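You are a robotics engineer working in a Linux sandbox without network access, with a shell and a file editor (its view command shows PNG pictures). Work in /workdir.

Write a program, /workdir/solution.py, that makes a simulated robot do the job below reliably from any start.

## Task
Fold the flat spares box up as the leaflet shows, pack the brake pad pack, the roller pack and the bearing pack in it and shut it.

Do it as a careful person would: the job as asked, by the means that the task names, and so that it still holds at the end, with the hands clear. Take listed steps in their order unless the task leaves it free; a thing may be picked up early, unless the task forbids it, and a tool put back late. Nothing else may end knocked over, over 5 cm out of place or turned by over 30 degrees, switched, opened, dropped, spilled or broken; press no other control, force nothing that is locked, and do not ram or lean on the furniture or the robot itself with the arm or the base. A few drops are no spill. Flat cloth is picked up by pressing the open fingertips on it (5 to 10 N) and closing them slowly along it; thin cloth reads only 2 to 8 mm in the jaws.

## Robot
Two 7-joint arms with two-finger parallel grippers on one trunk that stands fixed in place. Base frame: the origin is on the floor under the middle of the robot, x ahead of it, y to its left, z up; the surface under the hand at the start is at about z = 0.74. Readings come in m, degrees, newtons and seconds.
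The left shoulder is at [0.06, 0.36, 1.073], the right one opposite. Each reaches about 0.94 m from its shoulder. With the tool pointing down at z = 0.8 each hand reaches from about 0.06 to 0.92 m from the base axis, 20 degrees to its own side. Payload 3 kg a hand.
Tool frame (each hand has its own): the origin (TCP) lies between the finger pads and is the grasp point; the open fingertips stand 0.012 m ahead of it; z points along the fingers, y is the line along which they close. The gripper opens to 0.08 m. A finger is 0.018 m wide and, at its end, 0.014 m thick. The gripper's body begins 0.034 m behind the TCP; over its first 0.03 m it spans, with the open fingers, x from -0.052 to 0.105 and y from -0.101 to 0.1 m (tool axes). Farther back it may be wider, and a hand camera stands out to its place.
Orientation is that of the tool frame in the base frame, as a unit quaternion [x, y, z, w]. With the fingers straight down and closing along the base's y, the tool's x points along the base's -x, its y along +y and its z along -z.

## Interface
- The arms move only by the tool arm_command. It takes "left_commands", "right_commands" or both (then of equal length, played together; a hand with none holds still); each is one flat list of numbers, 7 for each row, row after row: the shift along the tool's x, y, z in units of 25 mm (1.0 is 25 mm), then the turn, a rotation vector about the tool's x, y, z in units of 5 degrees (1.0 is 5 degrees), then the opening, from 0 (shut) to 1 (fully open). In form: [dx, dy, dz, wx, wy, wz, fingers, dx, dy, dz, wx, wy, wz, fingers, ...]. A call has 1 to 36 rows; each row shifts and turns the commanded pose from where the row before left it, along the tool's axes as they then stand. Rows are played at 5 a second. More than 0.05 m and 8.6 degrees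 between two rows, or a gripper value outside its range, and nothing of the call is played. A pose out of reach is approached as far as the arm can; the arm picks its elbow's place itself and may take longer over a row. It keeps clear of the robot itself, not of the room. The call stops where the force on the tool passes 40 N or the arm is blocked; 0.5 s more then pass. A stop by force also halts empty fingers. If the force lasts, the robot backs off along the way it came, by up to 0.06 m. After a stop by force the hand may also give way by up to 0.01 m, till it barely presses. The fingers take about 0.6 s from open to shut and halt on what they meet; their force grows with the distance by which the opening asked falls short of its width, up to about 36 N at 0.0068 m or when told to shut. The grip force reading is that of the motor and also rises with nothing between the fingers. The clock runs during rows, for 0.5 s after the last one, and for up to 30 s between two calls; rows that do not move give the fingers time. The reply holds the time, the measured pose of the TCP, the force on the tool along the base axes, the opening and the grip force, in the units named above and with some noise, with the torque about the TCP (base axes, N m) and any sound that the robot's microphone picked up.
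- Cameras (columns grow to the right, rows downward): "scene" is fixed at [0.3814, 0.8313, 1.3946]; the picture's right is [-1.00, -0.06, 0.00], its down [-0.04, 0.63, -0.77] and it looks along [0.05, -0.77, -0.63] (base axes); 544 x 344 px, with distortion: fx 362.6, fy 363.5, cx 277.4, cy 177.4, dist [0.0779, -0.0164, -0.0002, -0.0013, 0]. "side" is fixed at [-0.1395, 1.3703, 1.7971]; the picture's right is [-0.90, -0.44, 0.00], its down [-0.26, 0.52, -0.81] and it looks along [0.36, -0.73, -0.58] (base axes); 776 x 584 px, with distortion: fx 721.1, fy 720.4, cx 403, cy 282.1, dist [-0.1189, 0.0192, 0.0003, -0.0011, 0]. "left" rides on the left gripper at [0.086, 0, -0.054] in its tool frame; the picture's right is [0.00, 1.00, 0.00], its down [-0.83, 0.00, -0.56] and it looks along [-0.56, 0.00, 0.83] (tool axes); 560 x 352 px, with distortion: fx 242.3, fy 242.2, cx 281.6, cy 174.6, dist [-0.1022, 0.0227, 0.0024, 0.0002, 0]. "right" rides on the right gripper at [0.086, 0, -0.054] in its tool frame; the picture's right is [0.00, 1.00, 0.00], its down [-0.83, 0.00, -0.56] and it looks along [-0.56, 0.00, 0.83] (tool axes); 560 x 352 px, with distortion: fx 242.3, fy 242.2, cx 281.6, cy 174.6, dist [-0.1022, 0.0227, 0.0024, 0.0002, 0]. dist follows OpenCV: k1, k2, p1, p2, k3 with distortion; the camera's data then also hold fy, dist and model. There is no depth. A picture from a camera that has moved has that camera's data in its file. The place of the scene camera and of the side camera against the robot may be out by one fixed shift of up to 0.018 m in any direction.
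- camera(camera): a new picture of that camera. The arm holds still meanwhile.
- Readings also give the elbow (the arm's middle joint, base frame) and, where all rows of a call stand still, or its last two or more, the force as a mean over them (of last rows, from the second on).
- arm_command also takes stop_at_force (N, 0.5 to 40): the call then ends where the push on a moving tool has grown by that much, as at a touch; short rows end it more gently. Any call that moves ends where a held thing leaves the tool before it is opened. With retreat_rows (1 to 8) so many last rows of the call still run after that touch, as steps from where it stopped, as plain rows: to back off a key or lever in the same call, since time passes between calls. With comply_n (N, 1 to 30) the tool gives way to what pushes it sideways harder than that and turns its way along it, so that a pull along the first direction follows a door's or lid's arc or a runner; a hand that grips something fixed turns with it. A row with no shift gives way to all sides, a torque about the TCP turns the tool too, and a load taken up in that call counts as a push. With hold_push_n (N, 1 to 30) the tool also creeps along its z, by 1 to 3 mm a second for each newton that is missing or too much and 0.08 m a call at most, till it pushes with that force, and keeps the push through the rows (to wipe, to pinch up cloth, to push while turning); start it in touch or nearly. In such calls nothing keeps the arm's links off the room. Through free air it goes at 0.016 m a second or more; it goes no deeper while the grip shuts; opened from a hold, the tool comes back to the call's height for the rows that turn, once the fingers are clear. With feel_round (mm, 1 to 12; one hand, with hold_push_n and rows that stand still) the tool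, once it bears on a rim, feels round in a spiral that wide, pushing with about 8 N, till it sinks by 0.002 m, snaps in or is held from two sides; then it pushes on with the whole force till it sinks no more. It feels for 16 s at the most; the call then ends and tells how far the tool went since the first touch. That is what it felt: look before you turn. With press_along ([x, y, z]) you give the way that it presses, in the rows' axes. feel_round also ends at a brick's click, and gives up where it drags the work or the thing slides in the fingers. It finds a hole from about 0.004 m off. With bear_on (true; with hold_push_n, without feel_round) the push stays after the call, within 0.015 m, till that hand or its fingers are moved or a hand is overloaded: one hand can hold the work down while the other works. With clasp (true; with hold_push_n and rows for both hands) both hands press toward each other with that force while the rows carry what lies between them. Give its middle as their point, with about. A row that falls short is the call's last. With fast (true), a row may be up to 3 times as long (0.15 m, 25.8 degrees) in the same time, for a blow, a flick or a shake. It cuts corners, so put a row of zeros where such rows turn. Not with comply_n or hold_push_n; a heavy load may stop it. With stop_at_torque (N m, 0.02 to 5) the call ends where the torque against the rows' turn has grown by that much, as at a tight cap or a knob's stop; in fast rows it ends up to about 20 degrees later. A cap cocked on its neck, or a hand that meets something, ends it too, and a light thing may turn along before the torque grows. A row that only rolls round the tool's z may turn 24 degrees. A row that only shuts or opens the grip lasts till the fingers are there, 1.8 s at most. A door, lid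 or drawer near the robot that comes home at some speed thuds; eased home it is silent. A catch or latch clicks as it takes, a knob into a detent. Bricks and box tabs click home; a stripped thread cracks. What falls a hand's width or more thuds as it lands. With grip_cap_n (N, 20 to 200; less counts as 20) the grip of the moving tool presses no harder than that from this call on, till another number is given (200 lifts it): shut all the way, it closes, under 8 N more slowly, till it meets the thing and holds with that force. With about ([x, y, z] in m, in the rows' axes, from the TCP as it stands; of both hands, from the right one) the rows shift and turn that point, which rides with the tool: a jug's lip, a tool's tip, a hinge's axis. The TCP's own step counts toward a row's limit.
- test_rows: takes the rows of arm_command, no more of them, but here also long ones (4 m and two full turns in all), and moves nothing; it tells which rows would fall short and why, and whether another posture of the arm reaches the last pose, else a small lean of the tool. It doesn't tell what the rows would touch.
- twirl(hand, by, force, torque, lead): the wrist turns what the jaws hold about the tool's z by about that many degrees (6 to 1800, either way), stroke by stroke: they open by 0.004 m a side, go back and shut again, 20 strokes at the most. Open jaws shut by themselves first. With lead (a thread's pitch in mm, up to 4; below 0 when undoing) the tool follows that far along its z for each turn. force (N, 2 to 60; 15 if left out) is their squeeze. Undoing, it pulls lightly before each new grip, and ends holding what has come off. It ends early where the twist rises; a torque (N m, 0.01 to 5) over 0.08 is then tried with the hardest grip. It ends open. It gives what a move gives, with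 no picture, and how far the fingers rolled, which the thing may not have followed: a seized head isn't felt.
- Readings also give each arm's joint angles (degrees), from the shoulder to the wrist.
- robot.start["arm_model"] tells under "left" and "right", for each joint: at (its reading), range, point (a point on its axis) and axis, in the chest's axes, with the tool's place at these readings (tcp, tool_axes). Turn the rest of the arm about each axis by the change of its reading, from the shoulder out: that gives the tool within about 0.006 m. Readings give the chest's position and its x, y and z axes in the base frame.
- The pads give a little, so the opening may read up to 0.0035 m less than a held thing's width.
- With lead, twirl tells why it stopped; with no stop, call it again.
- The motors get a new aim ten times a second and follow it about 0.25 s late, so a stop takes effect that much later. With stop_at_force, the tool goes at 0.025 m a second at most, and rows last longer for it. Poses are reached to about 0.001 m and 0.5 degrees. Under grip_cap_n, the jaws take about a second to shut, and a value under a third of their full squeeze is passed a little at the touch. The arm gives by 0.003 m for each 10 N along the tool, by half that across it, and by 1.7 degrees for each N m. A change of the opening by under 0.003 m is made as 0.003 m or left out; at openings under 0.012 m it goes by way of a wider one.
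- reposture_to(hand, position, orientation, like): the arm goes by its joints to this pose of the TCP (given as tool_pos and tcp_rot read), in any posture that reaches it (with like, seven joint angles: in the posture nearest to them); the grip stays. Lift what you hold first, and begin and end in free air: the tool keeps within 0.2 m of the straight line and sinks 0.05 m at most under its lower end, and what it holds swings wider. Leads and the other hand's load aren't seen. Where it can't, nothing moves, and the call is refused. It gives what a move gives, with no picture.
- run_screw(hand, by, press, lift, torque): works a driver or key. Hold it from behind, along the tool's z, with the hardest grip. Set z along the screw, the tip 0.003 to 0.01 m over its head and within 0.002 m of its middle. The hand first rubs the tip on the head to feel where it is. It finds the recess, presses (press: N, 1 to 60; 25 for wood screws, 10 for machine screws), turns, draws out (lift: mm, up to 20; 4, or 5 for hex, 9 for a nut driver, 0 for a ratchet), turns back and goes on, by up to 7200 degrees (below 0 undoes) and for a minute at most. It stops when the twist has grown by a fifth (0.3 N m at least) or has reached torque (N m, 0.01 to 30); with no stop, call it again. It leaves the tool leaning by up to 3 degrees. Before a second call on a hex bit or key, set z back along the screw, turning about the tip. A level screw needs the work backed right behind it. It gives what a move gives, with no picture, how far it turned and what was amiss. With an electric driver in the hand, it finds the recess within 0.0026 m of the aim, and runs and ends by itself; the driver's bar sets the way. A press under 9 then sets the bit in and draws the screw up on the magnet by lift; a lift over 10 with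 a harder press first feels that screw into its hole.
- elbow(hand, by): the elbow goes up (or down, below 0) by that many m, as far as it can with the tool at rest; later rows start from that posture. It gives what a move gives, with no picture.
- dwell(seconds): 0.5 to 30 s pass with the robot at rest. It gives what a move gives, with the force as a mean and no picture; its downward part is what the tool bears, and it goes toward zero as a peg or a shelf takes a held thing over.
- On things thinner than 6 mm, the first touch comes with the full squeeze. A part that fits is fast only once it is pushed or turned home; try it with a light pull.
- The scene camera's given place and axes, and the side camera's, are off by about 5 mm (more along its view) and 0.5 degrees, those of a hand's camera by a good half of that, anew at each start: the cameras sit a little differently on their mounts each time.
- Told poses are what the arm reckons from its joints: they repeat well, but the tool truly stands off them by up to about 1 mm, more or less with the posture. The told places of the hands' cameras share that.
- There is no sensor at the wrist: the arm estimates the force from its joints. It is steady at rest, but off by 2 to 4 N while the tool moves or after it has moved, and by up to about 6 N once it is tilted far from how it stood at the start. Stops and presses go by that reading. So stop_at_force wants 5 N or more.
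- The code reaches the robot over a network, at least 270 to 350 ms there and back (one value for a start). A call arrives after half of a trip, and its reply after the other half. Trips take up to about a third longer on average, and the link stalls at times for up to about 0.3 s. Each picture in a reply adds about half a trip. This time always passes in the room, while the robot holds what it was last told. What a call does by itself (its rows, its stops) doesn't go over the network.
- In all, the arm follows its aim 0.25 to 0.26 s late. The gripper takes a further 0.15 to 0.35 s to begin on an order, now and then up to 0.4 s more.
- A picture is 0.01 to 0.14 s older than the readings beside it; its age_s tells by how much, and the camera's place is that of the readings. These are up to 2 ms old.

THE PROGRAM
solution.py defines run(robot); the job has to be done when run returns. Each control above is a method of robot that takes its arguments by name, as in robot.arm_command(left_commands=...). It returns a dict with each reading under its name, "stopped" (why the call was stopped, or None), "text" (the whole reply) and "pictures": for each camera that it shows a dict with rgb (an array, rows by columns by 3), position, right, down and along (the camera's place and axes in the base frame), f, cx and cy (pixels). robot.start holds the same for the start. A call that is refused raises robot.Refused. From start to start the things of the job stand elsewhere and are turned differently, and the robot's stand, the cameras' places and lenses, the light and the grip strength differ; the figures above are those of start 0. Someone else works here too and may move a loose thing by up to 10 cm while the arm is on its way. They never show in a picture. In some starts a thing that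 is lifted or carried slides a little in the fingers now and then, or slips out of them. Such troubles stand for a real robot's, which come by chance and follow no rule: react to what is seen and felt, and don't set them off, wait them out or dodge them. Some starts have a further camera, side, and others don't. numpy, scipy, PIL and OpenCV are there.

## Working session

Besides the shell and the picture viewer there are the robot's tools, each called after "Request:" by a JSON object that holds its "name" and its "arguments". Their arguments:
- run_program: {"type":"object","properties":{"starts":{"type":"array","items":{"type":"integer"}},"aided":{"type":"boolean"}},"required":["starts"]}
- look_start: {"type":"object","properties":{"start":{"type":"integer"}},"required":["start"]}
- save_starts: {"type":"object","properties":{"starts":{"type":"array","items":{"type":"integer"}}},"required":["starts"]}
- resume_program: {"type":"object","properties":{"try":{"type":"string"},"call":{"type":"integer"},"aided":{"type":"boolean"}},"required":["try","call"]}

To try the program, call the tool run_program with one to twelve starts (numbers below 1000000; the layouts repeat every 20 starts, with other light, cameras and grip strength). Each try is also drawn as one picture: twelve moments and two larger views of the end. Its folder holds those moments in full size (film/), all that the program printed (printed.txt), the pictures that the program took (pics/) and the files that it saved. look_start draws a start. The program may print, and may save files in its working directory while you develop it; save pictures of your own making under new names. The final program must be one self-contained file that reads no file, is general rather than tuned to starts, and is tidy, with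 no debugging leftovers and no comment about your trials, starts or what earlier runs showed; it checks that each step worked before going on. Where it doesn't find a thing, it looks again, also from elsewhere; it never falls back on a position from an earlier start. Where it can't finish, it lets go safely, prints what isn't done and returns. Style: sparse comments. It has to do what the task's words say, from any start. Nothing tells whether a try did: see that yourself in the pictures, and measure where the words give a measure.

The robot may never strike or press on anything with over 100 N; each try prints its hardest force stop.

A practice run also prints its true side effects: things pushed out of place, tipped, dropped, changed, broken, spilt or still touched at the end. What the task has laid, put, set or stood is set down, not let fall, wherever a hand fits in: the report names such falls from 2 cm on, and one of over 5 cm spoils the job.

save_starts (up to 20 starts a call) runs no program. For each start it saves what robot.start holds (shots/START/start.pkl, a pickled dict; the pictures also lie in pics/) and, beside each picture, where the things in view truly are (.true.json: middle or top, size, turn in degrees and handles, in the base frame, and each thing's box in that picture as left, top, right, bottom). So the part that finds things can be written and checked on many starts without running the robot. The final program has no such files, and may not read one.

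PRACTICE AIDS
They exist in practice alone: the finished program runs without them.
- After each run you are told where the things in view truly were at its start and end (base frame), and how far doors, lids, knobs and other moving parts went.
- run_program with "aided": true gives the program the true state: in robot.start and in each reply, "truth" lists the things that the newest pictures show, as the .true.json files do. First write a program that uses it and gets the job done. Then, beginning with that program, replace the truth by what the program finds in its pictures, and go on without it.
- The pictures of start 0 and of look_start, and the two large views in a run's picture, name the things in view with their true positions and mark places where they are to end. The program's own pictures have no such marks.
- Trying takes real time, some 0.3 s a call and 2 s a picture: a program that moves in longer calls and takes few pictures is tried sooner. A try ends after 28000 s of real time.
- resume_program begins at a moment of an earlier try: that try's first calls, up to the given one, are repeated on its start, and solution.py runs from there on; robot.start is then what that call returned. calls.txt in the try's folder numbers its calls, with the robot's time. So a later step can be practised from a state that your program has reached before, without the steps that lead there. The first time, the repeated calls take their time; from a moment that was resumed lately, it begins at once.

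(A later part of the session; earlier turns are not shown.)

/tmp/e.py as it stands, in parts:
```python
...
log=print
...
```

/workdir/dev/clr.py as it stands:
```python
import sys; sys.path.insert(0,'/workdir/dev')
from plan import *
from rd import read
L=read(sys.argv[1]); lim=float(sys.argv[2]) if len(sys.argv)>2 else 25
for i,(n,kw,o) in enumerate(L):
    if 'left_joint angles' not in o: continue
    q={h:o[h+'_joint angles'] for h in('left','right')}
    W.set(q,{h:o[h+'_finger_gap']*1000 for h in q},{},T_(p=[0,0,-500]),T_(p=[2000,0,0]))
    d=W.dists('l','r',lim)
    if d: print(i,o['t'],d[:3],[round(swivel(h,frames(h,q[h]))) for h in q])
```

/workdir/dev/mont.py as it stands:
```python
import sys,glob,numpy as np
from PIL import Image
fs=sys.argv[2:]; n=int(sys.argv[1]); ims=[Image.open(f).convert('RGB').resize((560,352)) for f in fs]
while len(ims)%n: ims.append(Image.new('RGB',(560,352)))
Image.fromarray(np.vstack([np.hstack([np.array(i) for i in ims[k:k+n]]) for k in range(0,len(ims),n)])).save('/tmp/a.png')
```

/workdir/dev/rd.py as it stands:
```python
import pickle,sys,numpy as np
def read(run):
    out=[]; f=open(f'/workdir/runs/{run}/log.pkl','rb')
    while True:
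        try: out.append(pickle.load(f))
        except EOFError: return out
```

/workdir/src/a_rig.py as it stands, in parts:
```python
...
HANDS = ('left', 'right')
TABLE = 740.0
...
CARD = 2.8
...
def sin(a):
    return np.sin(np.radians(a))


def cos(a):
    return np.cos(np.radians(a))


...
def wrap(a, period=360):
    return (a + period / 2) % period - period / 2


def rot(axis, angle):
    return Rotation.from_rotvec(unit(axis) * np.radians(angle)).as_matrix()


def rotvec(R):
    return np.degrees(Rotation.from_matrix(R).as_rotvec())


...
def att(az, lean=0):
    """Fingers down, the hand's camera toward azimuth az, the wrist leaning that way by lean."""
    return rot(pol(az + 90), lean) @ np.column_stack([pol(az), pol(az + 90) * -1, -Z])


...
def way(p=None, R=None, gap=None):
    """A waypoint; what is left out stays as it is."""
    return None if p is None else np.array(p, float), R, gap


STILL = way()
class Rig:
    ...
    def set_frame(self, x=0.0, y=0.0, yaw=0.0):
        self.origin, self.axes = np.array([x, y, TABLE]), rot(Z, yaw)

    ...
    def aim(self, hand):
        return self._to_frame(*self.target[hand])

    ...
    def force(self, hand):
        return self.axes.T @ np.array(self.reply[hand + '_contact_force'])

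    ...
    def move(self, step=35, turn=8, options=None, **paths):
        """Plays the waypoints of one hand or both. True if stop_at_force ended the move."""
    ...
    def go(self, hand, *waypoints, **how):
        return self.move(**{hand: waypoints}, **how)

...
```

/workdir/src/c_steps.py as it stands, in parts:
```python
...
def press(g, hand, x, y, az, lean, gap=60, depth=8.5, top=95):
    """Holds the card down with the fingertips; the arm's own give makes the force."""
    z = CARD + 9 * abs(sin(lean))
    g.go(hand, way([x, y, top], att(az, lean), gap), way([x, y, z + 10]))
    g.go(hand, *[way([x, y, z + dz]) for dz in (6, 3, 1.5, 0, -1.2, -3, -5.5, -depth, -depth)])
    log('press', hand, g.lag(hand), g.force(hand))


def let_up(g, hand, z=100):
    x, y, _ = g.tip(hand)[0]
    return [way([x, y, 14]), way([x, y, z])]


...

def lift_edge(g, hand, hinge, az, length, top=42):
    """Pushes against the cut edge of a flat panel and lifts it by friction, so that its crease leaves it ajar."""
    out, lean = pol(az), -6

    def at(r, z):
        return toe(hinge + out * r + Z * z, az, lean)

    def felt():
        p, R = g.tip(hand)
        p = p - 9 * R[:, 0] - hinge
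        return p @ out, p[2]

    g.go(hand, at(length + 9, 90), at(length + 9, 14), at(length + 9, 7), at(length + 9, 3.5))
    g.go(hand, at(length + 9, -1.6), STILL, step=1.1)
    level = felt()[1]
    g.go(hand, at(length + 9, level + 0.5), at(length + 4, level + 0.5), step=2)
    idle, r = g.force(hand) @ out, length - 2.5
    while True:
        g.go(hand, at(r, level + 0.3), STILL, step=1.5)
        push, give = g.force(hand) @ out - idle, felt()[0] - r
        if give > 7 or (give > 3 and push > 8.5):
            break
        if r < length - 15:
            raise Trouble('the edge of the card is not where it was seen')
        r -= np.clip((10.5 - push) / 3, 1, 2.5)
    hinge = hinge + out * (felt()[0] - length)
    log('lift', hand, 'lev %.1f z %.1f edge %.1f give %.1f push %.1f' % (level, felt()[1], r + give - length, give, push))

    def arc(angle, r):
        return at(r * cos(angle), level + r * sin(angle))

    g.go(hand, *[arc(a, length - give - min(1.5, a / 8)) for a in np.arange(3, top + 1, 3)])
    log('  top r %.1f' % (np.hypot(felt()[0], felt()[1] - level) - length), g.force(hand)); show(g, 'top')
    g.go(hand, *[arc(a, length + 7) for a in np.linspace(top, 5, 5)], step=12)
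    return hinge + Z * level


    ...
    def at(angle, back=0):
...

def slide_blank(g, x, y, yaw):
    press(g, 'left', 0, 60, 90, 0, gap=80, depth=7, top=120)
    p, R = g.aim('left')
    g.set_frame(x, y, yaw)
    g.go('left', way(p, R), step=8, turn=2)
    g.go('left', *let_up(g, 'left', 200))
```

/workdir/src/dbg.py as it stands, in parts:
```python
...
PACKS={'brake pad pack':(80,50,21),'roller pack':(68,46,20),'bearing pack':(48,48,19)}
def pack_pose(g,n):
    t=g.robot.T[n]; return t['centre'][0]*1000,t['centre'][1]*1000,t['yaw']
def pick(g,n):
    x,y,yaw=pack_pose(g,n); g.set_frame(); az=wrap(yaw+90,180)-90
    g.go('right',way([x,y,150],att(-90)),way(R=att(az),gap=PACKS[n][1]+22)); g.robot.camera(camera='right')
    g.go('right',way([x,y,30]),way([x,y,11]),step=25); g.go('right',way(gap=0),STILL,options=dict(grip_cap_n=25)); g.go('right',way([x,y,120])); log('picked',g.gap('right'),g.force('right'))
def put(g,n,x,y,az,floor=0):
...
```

Request:
{"name": "run_program", "arguments": {"starts": [2], "aided": true}}

```text
start 2: the program crashed; ended at 33 s after 15 calls; force stops 1, the hardest at 40 N; side effects: spares box is still touched; picture: runs/047_start2/film.png
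truly, at the start (base frame, m): flat spares box middle [0.449, 0.109, 0.741], turned -1.0 degrees; brake pad pack middle [0.438, -0.238, 0.75], turned -107.0 degrees; flat spares box inside top [0.449, 0.111, 0.743], turned -1.0 degrees; roller pack middle [0.619, -0.097, 0.75], turned -84.0 degrees; bearing pack middle [0.553, -0.288, 0.749], turned -136.0 degrees; leaflet middle [0.822, 0.07, 0.873], turned -86.0 degrees; flat spares box right side middle [0.568, 0.108, 0.741], turned to 0.0 degrees (shut 90.0, open 0.0); flat spares box right back ear middle [0.569, 0.221, 0.741], turned to 0.0 degrees (shut 90.0, open 0.0); flat spares box right front ear middle [0.566, -0.004, 0.741], turned to -0.0 degrees (shut 90.0, open 0.0); flat spares box right lid wing middle [0.559, 0.333, 0.741], turned to 0.0 degrees (shut 90.0, open 0.0); flat spares box inner wall middle [0.448, -0.063, 0.741], turned to -0.0 degrees (shut 90.0, open 0.0); flat spares box back wall middle [0.451, 0.223, 0.741], turned to -0.0 degrees (shut 90.0, open 0.0); flat spares box wall top middle [0.448, -0.034, 0.741], turned to -0.0 degrees (shut 90.0, open 0.0); flat spares box front wall middle [0.448, -0.004, 0.741], turned to -0.0 degrees (shut 90.0, open 0.0); flat spares box lid middle [0.452, 0.331, 0.741], turned to 0.0 degrees (shut 90.0, open 0.0); flat spares box left front ear middle [0.33, -0.002, 0.741], turned to -0.0 degrees (shut 90.0, open 0.0)
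truly, at the end (base frame, m): flat spares box middle [0.449, 0.074, 0.741], turned 4.0 degrees; brake pad pack middle [0.438, -0.238, 0.75], turned -107.0 degrees; flat spares box inside top [0.449, 0.075, 0.743], turned 4.0 degrees; roller pack middle [0.634, -0.01, 0.75], turned -83.0 degrees; bearing pack middle [0.553, -0.288, 0.749], turned -136.0 degrees; flat spares box back wall middle [0.442, 0.187, 0.742], turned to 0.0 degrees (shut 90.0, open 0.0); flat spares box left side middle [0.331, 0.066, 0.742], turned to 0.2 degrees (shut 90.0, open 0.0); flat spares box left back ear middle [0.324, 0.179, 0.742], turned to 0.2 degrees (shut 90.0, open 0.0); flat spares box right side middle [0.567, 0.081, 0.742], turned to 0.2 degrees (shut 90.0, open 0.0); flat spares box right back ear middle [0.56, 0.194, 0.742], turned to 0.2 degrees (shut 90.0, open 0.0); flat spares box lid middle [0.435, 0.295, 0.742], turned to -0.0 degrees (shut 90.0, open 0.0); flat spares box front wall middle [0.456, -0.039, 0.742], turned to 0.1 degrees (shut 90.0, open 0.0); flat spares box wall top middle [0.458, -0.069, 0.742], turned to -0.0 degrees (shut 90.0, open 0.0); flat spares box left lid wing middle [0.327, 0.291, 0.742], turned to 0.0 degrees (shut 90.0, open 0.0); flat spares box left front ear middle [0.338, -0.046, 0.742], turned to -0.0 degrees (shut 90.0, open 0.0); flat spares box right lid wing middle [0.542, 0.305, 0.742], turned to 0.0 degrees (shut 90.0, open 0.0)
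truly, parts that move: flat spares box right side turns from 90 (shut) to 0 (open) degrees: 0 at the start, 0 to 0.2 on the way, 0.2 at the end; flat spares box right back ear turns from 90 (shut) to 0 (open) degrees: 0 at the start, 0 to 0.2 on the way, 0.2 at the end; flat spares box right front ear turns from 90 (shut) to 0 (open) degrees: -0 at the start, -0 to -0 on the way, -0 at the end; flat spares box right lid wing turns from 90 (shut) to 0 (open) degrees: 0 at the start, 0 to 0 on the way, 0 at the end; flat spares box inner wall turns from 90 (shut) to 0 (open) degrees: -0 at the start, -0 to -0 on the way, -0 at the end; flat spares box back wall turns from 90 (shut) to 0 (open) degrees: -0 at the start, -0 to 0.1 on the way, 0 at the end; flat spares box wall top turns from 90 (shut) to 0 (open) degrees: -0 at the start, -0 to -0 on the way, -0 at the end; flat spares box front wall turns from 90 (shut) to 0 (open) degrees: -0 at the start, -0 to 0.1 on the way, 0.1 at the end
## LOOK start t 0.0 [449. 109.   1.] -1.0 0 
picked 0.0 [ 0.9  0.2 -0.5]
put [-0.9 -0.1  0. ] [ 0.6  0.4 -0.7]
## LOOK cleared t 24.4 [449. 109.   1.] -1.0 0 
press left [0.4 0.3 7.7] [-5.   4.9 18.9]
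Traceback (most recent call last):
  File "solution.py", line 443, in run
    look(g,'cleared'); slide_blank(g,450,50,15); look(g,'slid')
                       ~~~~~~~~~~~^^^^^^^^^^^^^
  File "solution.py", line 387, in slide_blank
    g.go('left', way(p, R), step=8, turn=2)
    ~~~~^^^^^^^^^^^^^^^^^^^^^^^^^^^^^^^^^^^
  File "solution.py", line 193, in go
    return self.move(**{hand: waypoints}, **how)
           ~~~~~~~~~^^^^^^^^^^^^^^^^^^^^^^^^^^^^
  File "solution.py", line 188, in move
    raise Trouble(why)
<run_path>.Trouble: stopped in row 8 (left hand): the force on the tool passed its limit at 40 N (the readings are from after the stop); the commanded pose is now the measured one
```

```bash
cd /workdir; python3 - <<'E'
s=open('src/c_steps.py').read()
s=s.replace("press(g, 'left', 0, 60, 90, 0, gap=80, depth=7, top=120)","press(g, 'left', 0, 60, 90, 12, gap=80, depth=4.5, top=120)")
open('src/c_steps.py','w').write(s)
s=open('src/dbg.py').read()
s=s.replace("""    x,y,yaw=pack_pose(g,n); g.set_frame(); az=wrap(yaw+90,180)-90
    g.go('right',way([x,y,150],att(-90)),way(R=att(az),gap=PACKS[n][1]+22)); g.robot.camera(camera='right')
""","""    g.set_frame(); old=None
    while old!=pack_pose(g,n):
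        x,y,yaw=old=pack_pose(g,n); az=wrap(yaw+90,180)-90
        g.go('right',way([x,y,130],att(az),PACKS[n][1]+22)); g.robot.camera(camera='right')
        if old==pack_pose(g,n): g.go('right',way([x,y,60])); g.robot.camera(camera='right')
""")
open('src/dbg.py','w').write(s)
E
cat src/a_rig.py src/c_steps.py src/dbg.py /tmp/r.py > solution.py
```

```text
(no output)
```

Request:
{"name": "run_program", "arguments": {"starts": [2], "aided": true}}

```text
start 2: the program crashed; ended at 97 s after 45 calls; force stops 1, the hardest at 40 N; side effects: spares box is still touched; picture: runs/048_start2/film.png
truly, at the start (base frame, m): flat spares box middle [0.449, 0.109, 0.741], turned -1.0 degrees; brake pad pack middle [0.438, -0.238, 0.75], turned -107.0 degrees; flat spares box inside top [0.449, 0.111, 0.743], turned -1.0 degrees; roller pack middle [0.619, -0.097, 0.75], turned -84.0 degrees; bearing pack middle [0.553, -0.288, 0.749], turned -136.0 degrees; leaflet middle [0.822, 0.07, 0.873], turned -86.0 degrees; flat spares box right side middle [0.568, 0.108, 0.741], turned to 0.0 degrees (shut 90.0, open 0.0); flat spares box right back ear middle [0.569, 0.221, 0.741], turned to 0.0 degrees (shut 90.0, open 0.0); flat spares box right front ear middle [0.566, -0.004, 0.741], turned to -0.0 degrees (shut 90.0, open 0.0); flat spares box right lid wing middle [0.559, 0.333, 0.741], turned to 0.0 degrees (shut 90.0, open 0.0); flat spares box inner wall middle [0.448, -0.063, 0.741], turned to -0.0 degrees (shut 90.0, open 0.0); flat spares box back wall middle [0.451, 0.223, 0.741], turned to -0.0 degrees (shut 90.0, open 0.0); flat spares box wall top middle [0.448, -0.034, 0.741], turned to -0.0 degrees (shut 90.0, open 0.0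); flat spares box front wall middle [0.448, -0.004, 0.741], turned to -0.0 degrees (shut 90.0, open 0.0); flat spares box lid middle [0.452, 0.331, 0.741], turned to 0.0 degrees (shut 90.0, open 0.0); flat spares box left front ear middle [0.33, -0.002, 0.741], turned to -0.0 degrees (shut 90.0, open 0.0)
truly, at the end (base frame, m): flat spares box middle [0.442, 0.064, 0.741], turned 5.0 degrees; brake pad pack middle [0.438, -0.238, 0.75], turned -107.0 degrees; flat spares box inside top [0.442, 0.066, 0.743], turned 5.0 degrees; roller pack middle [0.66, -0.24, 0.75], turned -169.0 degrees; bearing pack middle [0.553, -0.288, 0.749], turned -136.0 degrees; flat spares box left side middle [0.325, 0.054, 0.742], turned to 0.3 degrees (shut 90.0, open 0.0); flat spares box right side middle [0.531, 0.072, 0.768], turned to 94.8 degrees (shut 90.0, open 0.0); flat spares box left front ear middle [0.335, -0.058, 0.742], turned to 0.3 degrees (shut 90.0, open 0.0); flat spares box back wall middle [0.432, 0.177, 0.742], turned to 0.0 degrees (shut 90.0, open 0.0); flat spares box right back ear middle [0.539, 0.18, 0.769], turned to -37.0 degrees (shut 90.0, open 0.0); flat spares box front wall middle [0.452, -0.049, 0.742], turned to 0.1 degrees (shut 90.0, open 0.0); flat spares box right front ear middle [0.56, -0.031, 0.77], turned to -41.9 degrees (shut 90.0, open 0.0); flat spares box left back ear middle [0.315, 0.166, 0.742], turned to 0.2 degrees (shut 90.0, open 0.0); flat spares box wall top middle [0.455, -0.078, 0.742], turned to -0.0 degrees (shut 90.0, open 0.0); flat spares box inner wall middle [0.458, -0.108, 0.742], turned to -0.0 degrees (shut 90.0, open 0.0); flat spares box lid middle [0.423, 0.285, 0.742], turned to -0.1 degrees (shut 90.0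, open 0.0)
truly, parts that move: flat spares box right side turns from 90 (shut) to 0 (open) degrees: 0 at the start, 0 to 159.7 on the way, 94.8 at the end; flat spares box right back ear turns from 90 (shut) to 0 (open) degrees: 0 at the start, -66.5 to 0.2 on the way, -37 at the end; flat spares box right front ear turns from 90 (shut) to 0 (open) degrees: -0 at the start, -74.5 to -0 on the way, -41.9 at the end; flat spares box right lid wing turns from 90 (shut) to 0 (open) degrees: 0 at the start, 0 to 0.1 on the way, 0.1 at the end; flat spares box inner wall turns from 90 (shut) to 0 (open) degrees: -0 at the start, -0 to -0 on the way, -0 at the end; flat spares box back wall turns from 90 (shut) to 0 (open) degrees: -0 at the start, -0 to 0.1 on the way, 0 at the end; flat spares box wall top turns from 90 (shut) to 0 (open) degrees: -0 at the start, -0 to -0 on the way, -0 at the end; flat spares box front wall turns from 90 (shut) to 0 (open) degrees: -0 at the start, -0 to 0.2 on the way, 0.1 at the end
## LOOK start t 0.0 [449. 109.   1.] -1.0 0 
picked 45.5 [ 0.9  0.  -1.8]
put [-0.5 -0.1 -0.1] [ 1.7 -0.3 -1.4]
## LOOK cleared t 23.6 [449. 109.   1.] -1.0 0 
press left [-0.2 -0.2  5.1] [-3.2 -0.4 13.5]
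## LOOK slid t 34.6 [-1.7 12.9  1. ] 4.0 0 
## LOOK flat t 44.3 [0. 0. 1.] 4.0 0 
press right [-1.  -0.5  8.5] [-0.8 -5.  20.6]
lift left lev 0.8 z 1.1 edge -0.7 give 4.2 push 8.7
  top r -5.6 [ 0.9 -0.8 -0.4]
## top t 63.6 [-1.9  2.1  1. ] 5.0 0 rs=7
## ajar t 65.6 [-1.9  2.1  1. ] 5.0 0 rs=7
bend [ 6.7 -0.9  7.9] [12.5  1.9 20.1]
## top t 73.0 [-2.8  3.2  1. ] 5.0 0 rbe=-66 rfe=-71 rs=160
## LOOK far side t 84.4 [-2.8  3.2  1. ] 5.0 0 rbe=-37 rfe=-42 rs=95
press left [ 1.7 -0.4  8.7] [-5.1  8.1 26.8]
## LOOK held t 92.0 [-0.1 -1.   1. ] 5.0 0 rbe=-37 rfe=-42 rs=95
Traceback (most recent call last):
  File "solution.py", line 447, in run
    sides(g); ears(g); front(g)
    ~~~~~^^^
  File "solution.py", line 430, in sides
    press(g,'left',38,10,0,15); look(g,'held'); fold_up(g,'right',-91.5,-15,180,53.5,158,swing=15); look(g,'near side')
                                                ~~~~~~~^^^^^^^^^^^^^^^^^^^^^^^^^^^^^^^^^^^^^^^^^^^
  File "solution.py", line 289, in fold_up
    hinge = lift_edge(g, hand, np.array([x, y, 0.0]), az, length)
  File "solution.py", line 244, in lift_edge
    g.go(hand, at(length + 9, -1.6), STILL, step=1.1)
    ~~~~^^^^^^^^^^^^^^^^^^^^^^^^^^^^^^^^^^^^^^^^^^^^^
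  File "solution.py", line 193, in go
    return self.move(**{hand: waypoints}, **how)
           ~~~~~~~~~^^^^^^^^^^^^^^^^^^^^^^^^^^^^
  File "solution.py", line 188, in move
    raise Trouble(why)
<run_path>.Trouble: stopped in row 6 (right hand): the force on the tool passed its limit at 40 N (the readings are from after the stop); the commanded pose is now the measured one
```

```bash
cd /workdir; python3 - <<'E'
import sys; sys.path.insert(0,'dev')
from rd import *
L=read('048_start2')
for n,kw,o in L[-5:]:
    if n=='arm_command': print(n,len(kw.get('right_commands',[]))//7,o['t'],o['right_tool_pos'],o['right_contact_force'],o['right_torque'],o['left_contact_force'],o['right_joint angles'],o['stopped'])
import glob
for r in sorted(glob.glob('runs/0*/log.pkl')):
    try: L=read(r.split('/')[1])
    except Exception as e: continue
    for n,kw,o in L:
        w=o.get('stopped')
        if w and 'passed its limit' in w:
            h='left' if '(left' in w else 'right'; c=np.array(kw.get(h+'_commands',[0]*7)).reshape(-1,7); k=int(w.split('row ')[1].split()[0])
            from scipy.spatial.transform import Rotation as R
            z=R.from_quat(o[h+'_tcp_rot']).as_matrix()[:,2]
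            print(r[5:8],h,o[h+'_tool_pos'],'lean %.0f'%np.degrees(np.arccos(-z[2])),'row',k,'/',len(c),np.round(c[max(0,k-3):k,:3]*25,1).tolist(),w[-110:-75])
E
python3 dev/clr.py 048_start2 30 | tail -3; python3 dev/mont.py 2 $(ls runs/048_start2/film/* | tail -1) $(ls runs/048_start2/pics/*right.png | tail -1)
```

```text
arm_command 0 92.0 [0.2929, 0.0366, 0.8476] [1.7, -1.0, -0.3] [0.16, 0.08, -0.09] [-5.8, 7.6, 26.8] [-19.0, 40.9, 73.0, 139.9, -61.1, 45.6, 96.1] None
arm_command 6 95.0 [0.2814, 0.0342, 0.7571] [2.1, 0.2, -1.1] [0.05, 0.21, -0.02] [-5.2, 7.0, 26.4] [-7.6, 50.8, 56.6, 135.5, -68.6, 40.3, 98.4] None
arm_command 6 96.9 [0.2813, 0.0345, 0.7534] [1.9, -0.2, -1.1] [0.16, 0.22, 0.0] [-0.2, 1.6, 1.5] [-7.0, 51.0, 56.0, 135.2, -69.1, 40.0, 98.7] stopped in row 6 (right hand): the force on the tool passed its limit at 40 N (the readings are from after the stop); the commanded pose is now the measured one
030 right [0.3859, 0.0275, 0.8307] lean 6 row 30 / 1 [] ol passed its limit at 50 N (the re
031 right [0.4492, 0.0424, 0.8084] lean 1 row 4 / 15 [[0.0, -0.3, 2.6], [0.0, -0.4, 2.6], [0.0, -0.5, 2.5]] ol passed its limit at 49 N (the re
032 right [0.4494, 0.0428, 0.805] lean 2 row 6 / 15 [[0.0, -0.5, 2.5], [0.0, -0.6, 2.5], [0.0, -0.7, 2.4]] ol passed its limit at 42 N (the re
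033 right [0.3992, 0.0763, 0.7581] lean 14 row 10 / 1 [] ol passed its limit at 40 N (the re
034 left [0.4482, 0.3187, 0.7573] lean 10 row 4 / 1 [] ol passed its limit at 40 N (the re
042 right [0.2888, 0.2397, 0.7531] lean 7 row 6 / 6 [[3.5, -0.0, 8.7], [1.8, 0.0, 9.2], [0.2, -0.0, 9.4]] ol passed its limit at 50 N (the re
043 left [0.6291, 0.175, 0.8457] lean 3 row 9 / 1 [] 6 N (the readings are from after th
046 right [0.2912, 0.1014, 0.7525] lean 2 row 8 / 16 [[-1.2, 0.0, -0.0], [-1.2, 0.0, -0.0], [-1.2, -0.0, -0.0]] ol passed its limit at 40 N (the re
047 left [0.4414, 0.1272, 0.7557] lean 0 row 8 / 8 [[-7.2, -3.1, 0.0], [-7.1, -3.4, 0.0], [-7.0, -3.6, 0.0]] ol passed its limit at 40 N (the re
048 right [0.2813, 0.0345, 0.7534] lean 6 row 6 / 6 [[-0.1, 0.0, 1.0], [-0.1, 0.0, 1.0], [0.0, 0.0, 0.0]] ol passed its limit at 40 N (the re
34 73.0 [(24.8, 'l.block', 'r.block'), (27.3, 'l.w5', 'r.w6b'), (28.3, 'l.w5', 'r.w6')] [54, 37]
35 81.8 [(23.3, 'l.block', 'r.block'), (26.0, 'l.w5', 'r.w6b'), (27.0, 'l.w5', 'r.w6')] [54, 37]
```

View /tmp/a.png

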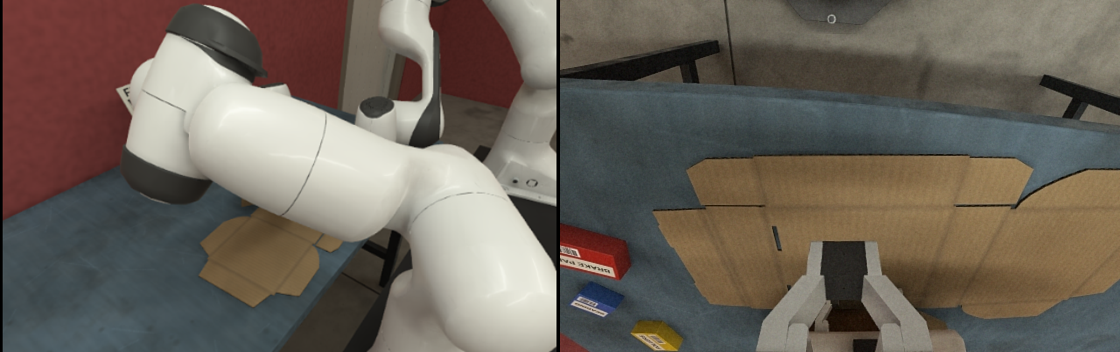

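```bash
cd /workdir; python3 - <<'E'
s=open('src/c_steps.py').read()
a=s.index("    g.go(hand, at(length + 9, 90)"); b=s.index("    while True:")
s=s[:a]+"""    g.go(hand, at(length - 14, 90), at(length - 14, 17), at(length - 14, 10), at(length - 14, 6))
    g.go(hand, at(length - 14, 0.5), STILL, step=1.4)
    level = felt()[1] - CARD
    g.go(hand, at(length - 14, 8), at(length + 9, 8), at(length + 9, level + 3), step=12)
    z = level + 1.1
    g.go(hand, at(length + 8, z + 0.5), at(length + 5, z + 0.5), step=1.5)
    z += np.clip(z + 0.5 - felt()[1], -1, 1)
    idle, r = g.force(hand) @ out, length - 2.5
"""+s[b:]
s=s.replace("g.go(hand, at(r, level + 0.3), STILL, step=1.5)","g.go(hand, at(r, z), STILL, step=1.5)")
s=s.replace("return at(r * cos(angle), level + r * sin(angle))","return at(r * cos(angle), level + 1 + r * sin(angle))")
s=s.replace("length - give - min(1.5, a / 8)","length - give - min(4, a / 4)").replace("length, top=42):","length, top=39):")
a=s.index("def slide_blank")
s=s[:a]+'''def slide_blank(g, x, y, yaw):
    """Both hands press on the flat blank, far apart, and take it along."""
    press(g, 'left', 0, 200, 90, 12, gap=80, depth=4.5, top=120)
    press(g, 'right', 0, -115, -90, 12, gap=80, depth=4.5, top=120)
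    shift, angle = g.axes.T @ ([x, y, TABLE] - g.origin), rotvec(g.axes.T @ rot(Z, yaw))[2]
    shares = np.linspace(0, 1, int((np.linalg.norm(shift) + 3.5 * abs(angle)) / 8) + 2)
    g.move(**{h: [way(k * shift + rot(Z, k * angle) @ g.aim(h)[0], rot(Z, k * angle) @ g.aim(h)[1]) for k in shares]
              for h in HANDS})
    g.move(**{h: let_up(g, h, 200) for h in HANDS})
'''
open('src/c_steps.py','w').write(s)
E
sed -i 's/53.5,158/53.5,153/g' /tmp/r.py
cat src/a_rig.py src/c_steps.py src/dbg.py /tmp/r.py > solution.py
```

```text
(no output)
```

Request:
{"name": "run_program", "arguments": {"starts": [2], "aided": true}}

```text
start 2: the program crashed; ended at 171 s after 75 calls; force stops 0; side effects: spares box inner is still touched; picture: runs/049_start2/film.png
truly, at the start (base frame, m): flat spares box middle [0.449, 0.109, 0.741], turned -1.0 degrees; brake pad pack middle [0.438, -0.238, 0.75], turned -107.0 degrees; flat spares box inside top [0.449, 0.111, 0.743], turned -1.0 degrees; roller pack middle [0.619, -0.097, 0.75], turned -84.0 degrees; bearing pack middle [0.553, -0.288, 0.749], turned -136.0 degrees; leaflet middle [0.822, 0.07, 0.873], turned -86.0 degrees; flat spares box right side middle [0.568, 0.108, 0.741], turned to 0.0 degrees (shut 90.0, open 0.0); flat spares box right back ear middle [0.569, 0.221, 0.741], turned to 0.0 degrees (shut 90.0, open 0.0); flat spares box right front ear middle [0.566, -0.004, 0.741], turned to -0.0 degrees (shut 90.0, open 0.0); flat spares box right lid wing middle [0.559, 0.333, 0.741], turned to 0.0 degrees (shut 90.0, open 0.0); flat spares box inner wall middle [0.448, -0.063, 0.741], turned to -0.0 degrees (shut 90.0, open 0.0); flat spares box back wall middle [0.451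, 0.223, 0.741], turned to -0.0 degrees (shut 90.0, open 0.0); flat spares box wall top middle [0.448, -0.034, 0.741], turned to -0.0 degrees (shut 90.0, open 0.0); flat spares box front wall middle [0.448, -0.004, 0.741], turned to -0.0 degrees (shut 90.0, open 0.0); flat spares box lid middle [0.452, 0.331, 0.741], turned to 0.0 degrees (shut 90.0, open 0.0); flat spares box left front ear middle [0.33, -0.002, 0.741], turned to -0.0 degrees (shut 90.0, open 0.0)
truly, at the end (base frame, m): flat spares box middle [0.452, 0.061, 0.741], turned 13.0 degrees; brake pad pack middle [0.438, -0.238, 0.75], turned -107.0 degrees; flat spares box inside top [0.452, 0.063, 0.743], turned 13.0 degrees; roller pack middle [0.66, -0.24, 0.75], turned -170.0 degrees; bearing pack middle [0.553, -0.288, 0.749], turned -136.0 degrees; flat spares box inner wall middle [0.491, -0.107, 0.741], turned to 0.2 degrees (shut 90.0, open 0.0); flat spares box wall top middle [0.485, -0.078, 0.741], turned to -0.2 degrees (shut 90.0, open 0.0); flat spares box front wall middle [0.478, -0.049, 0.741], turned to -0.0 degrees (shut 90.0, open 0.0); flat spares box right back ear middle [0.495, 0.154, 0.769], turned to 93.5 degrees (shut 90.0, open 0.0); flat spares box right side middle [0.542, 0.082, 0.768], turned to 88.5 degrees (shut 90.0, open 0.0); flat spares box left front ear middle [0.37, -0.066, 0.77], turned to -42.8 degrees (shut 90.0, open 0.0); flat spares box right front ear middle [0.584, -0.017, 0.768], turned to -38.7 degrees (shut 90.0, open 0.0); flat spares box back wall middle [0.427, 0.171, 0.741], turned to 0.0 degrees (shut 90.0, open 0.0); flat spares box right lid wing middle [0.506, 0.304, 0.742], turned to 0.1 degrees (shut 90.0, open 0.0); flat spares box lid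 middle [0.402, 0.277, 0.741], turned to -0.0 degrees (shut 90.0, open 0.0); flat spares box left side middle [0.366, 0.041, 0.768], turned to 94.9 degrees (shut 90.0, open 0.0)
truly, parts that move: flat spares box right side turns from 90 (shut) to 0 (open) degrees: 0 at the start, 0 to 158.2 on the way, 88.5 at the end; flat spares box right back ear turns from 90 (shut) to 0 (open) degrees: 0 at the start, -64.4 to 158 on the way, 93.5 at the end; flat spares box right front ear turns from 90 (shut) to 0 (open) degrees: -0 at the start, -69.7 to -0 on the way, -38.7 at the end; flat spares box right lid wing turns from 90 (shut) to 0 (open) degrees: 0 at the start, 0 to 0.2 on the way, 0.1 at the end; flat spares box inner wall turns from 90 (shut) to 0 (open) degrees: -0 at the start, -0 to 0.2 on the way, 0.2 at the end; flat spares box back wall turns from 90 (shut) to 0 (open) degrees: -0 at the start, -0.1 to 0.1 on the way, 0 at the end; flat spares box wall top turns from 90 (shut) to 0 (open) degrees: -0 at the start, -0.2 to 0.6 on the way, -0.2 at the end; flat spares box front wall turns from 90 (shut) to 0 (open) degrees: -0 at the start, -0.1 to -0 on the way, -0 at the end
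1.2  1. ] 12.0 0 rs=12
bend [9.8 0.  9.5] [18.8  1.5 20. ]
## top t 80.6 [-2.5  2.6  1. ] 12.0 0 rbe=-36 rfe=-36 rs=150
## LOOK far side t 92.0 [-2.5  2.6  1. ] 12.0 0 rbe=-36 rfe=-39 rs=94
press left [ 1.2 -0.   8.7] [-7.   8.3 24.2]
## LOOK held t 99.7 [-0.2 -1.   1. ] 12.0 0 rbe=-36 rfe=-39 rs=94
lift right lev 0.1 z 1.8 edge -3.2 give 6.3 push 9.2
  top r -2.5 [-15.7  -2.6   4.2]
## top t 118.7 [ 6.1 -0.3  1. ] 12.0 0 ls=30 rbe=-36 rfe=-39 rs=94
## ajar t 120.7 [ 6.1 -0.3  1. ] 12.0 0 ls=9 rbe=-36 rfe=-39 rs=94
bend [-9.3  0.8  7.4] [-21.6  -6.   19.6]
## top t 127.9 [ 7.1 -0.5  1. ] 12.0 0 lbe=-43 lfe=-43 ls=152 rbe=-36 rfe=-39 rs=94
## LOOK near side t 139.4 [ 6.1 -0.3  1. ] 13.0 0 lbe=-43 lfe=-43 ls=95 rbe=-36 rfe=-39 rs=94
## LOOK sides t 145.4 [-1.   0.2  1. ] 12.0 0 lbe=-43 lfe=-43 ls=95 rbe=-36 rfe=-39 rs=94
press right [-0.4 -0.4  7.8] [-2.6 -4.4 21.1]
## pinched t 165.8 [0. 0. 1.] 13.0 0 lbe=-43 lfe=-43 ls=95 rbe=158 rfe=-39 rs=94
## LOOK ear t 169.4 [-2.   0.4  1. ] 13.0 0 lbe=-43 lfe=-43 ls=95 rbe=94 rfe=-39 rs=88
Traceback (most recent call last):
  File "solution.py", line 453, in run
    sides(g); ears(g); front(g)
              ~~~~^^^
  File "solution.py", line 441, in ears
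    fold_ear(g,'left',1,1,157); look(g,'ear'); g.posture('left',[-100,140,110],att(90),50); fold_ear(g,'left',-1,1,157); look(g,'ear')
                                               ~~~~~~~~~^^^^^^^^^^^^^^^^^^^^^^^^^^^^^^^^^^
  File "solution.py", line 201, in posture
    self.reply = self.robot.reposture_to(
                 ~~~~~~~~~~~~~~~~~~~~~~~^
  File "solution.py", line 406, in call
    out=getattr(s._r,n)(**kw); s._put(n,kw,out); return out
Refused: it found no way there; nothing moved
```

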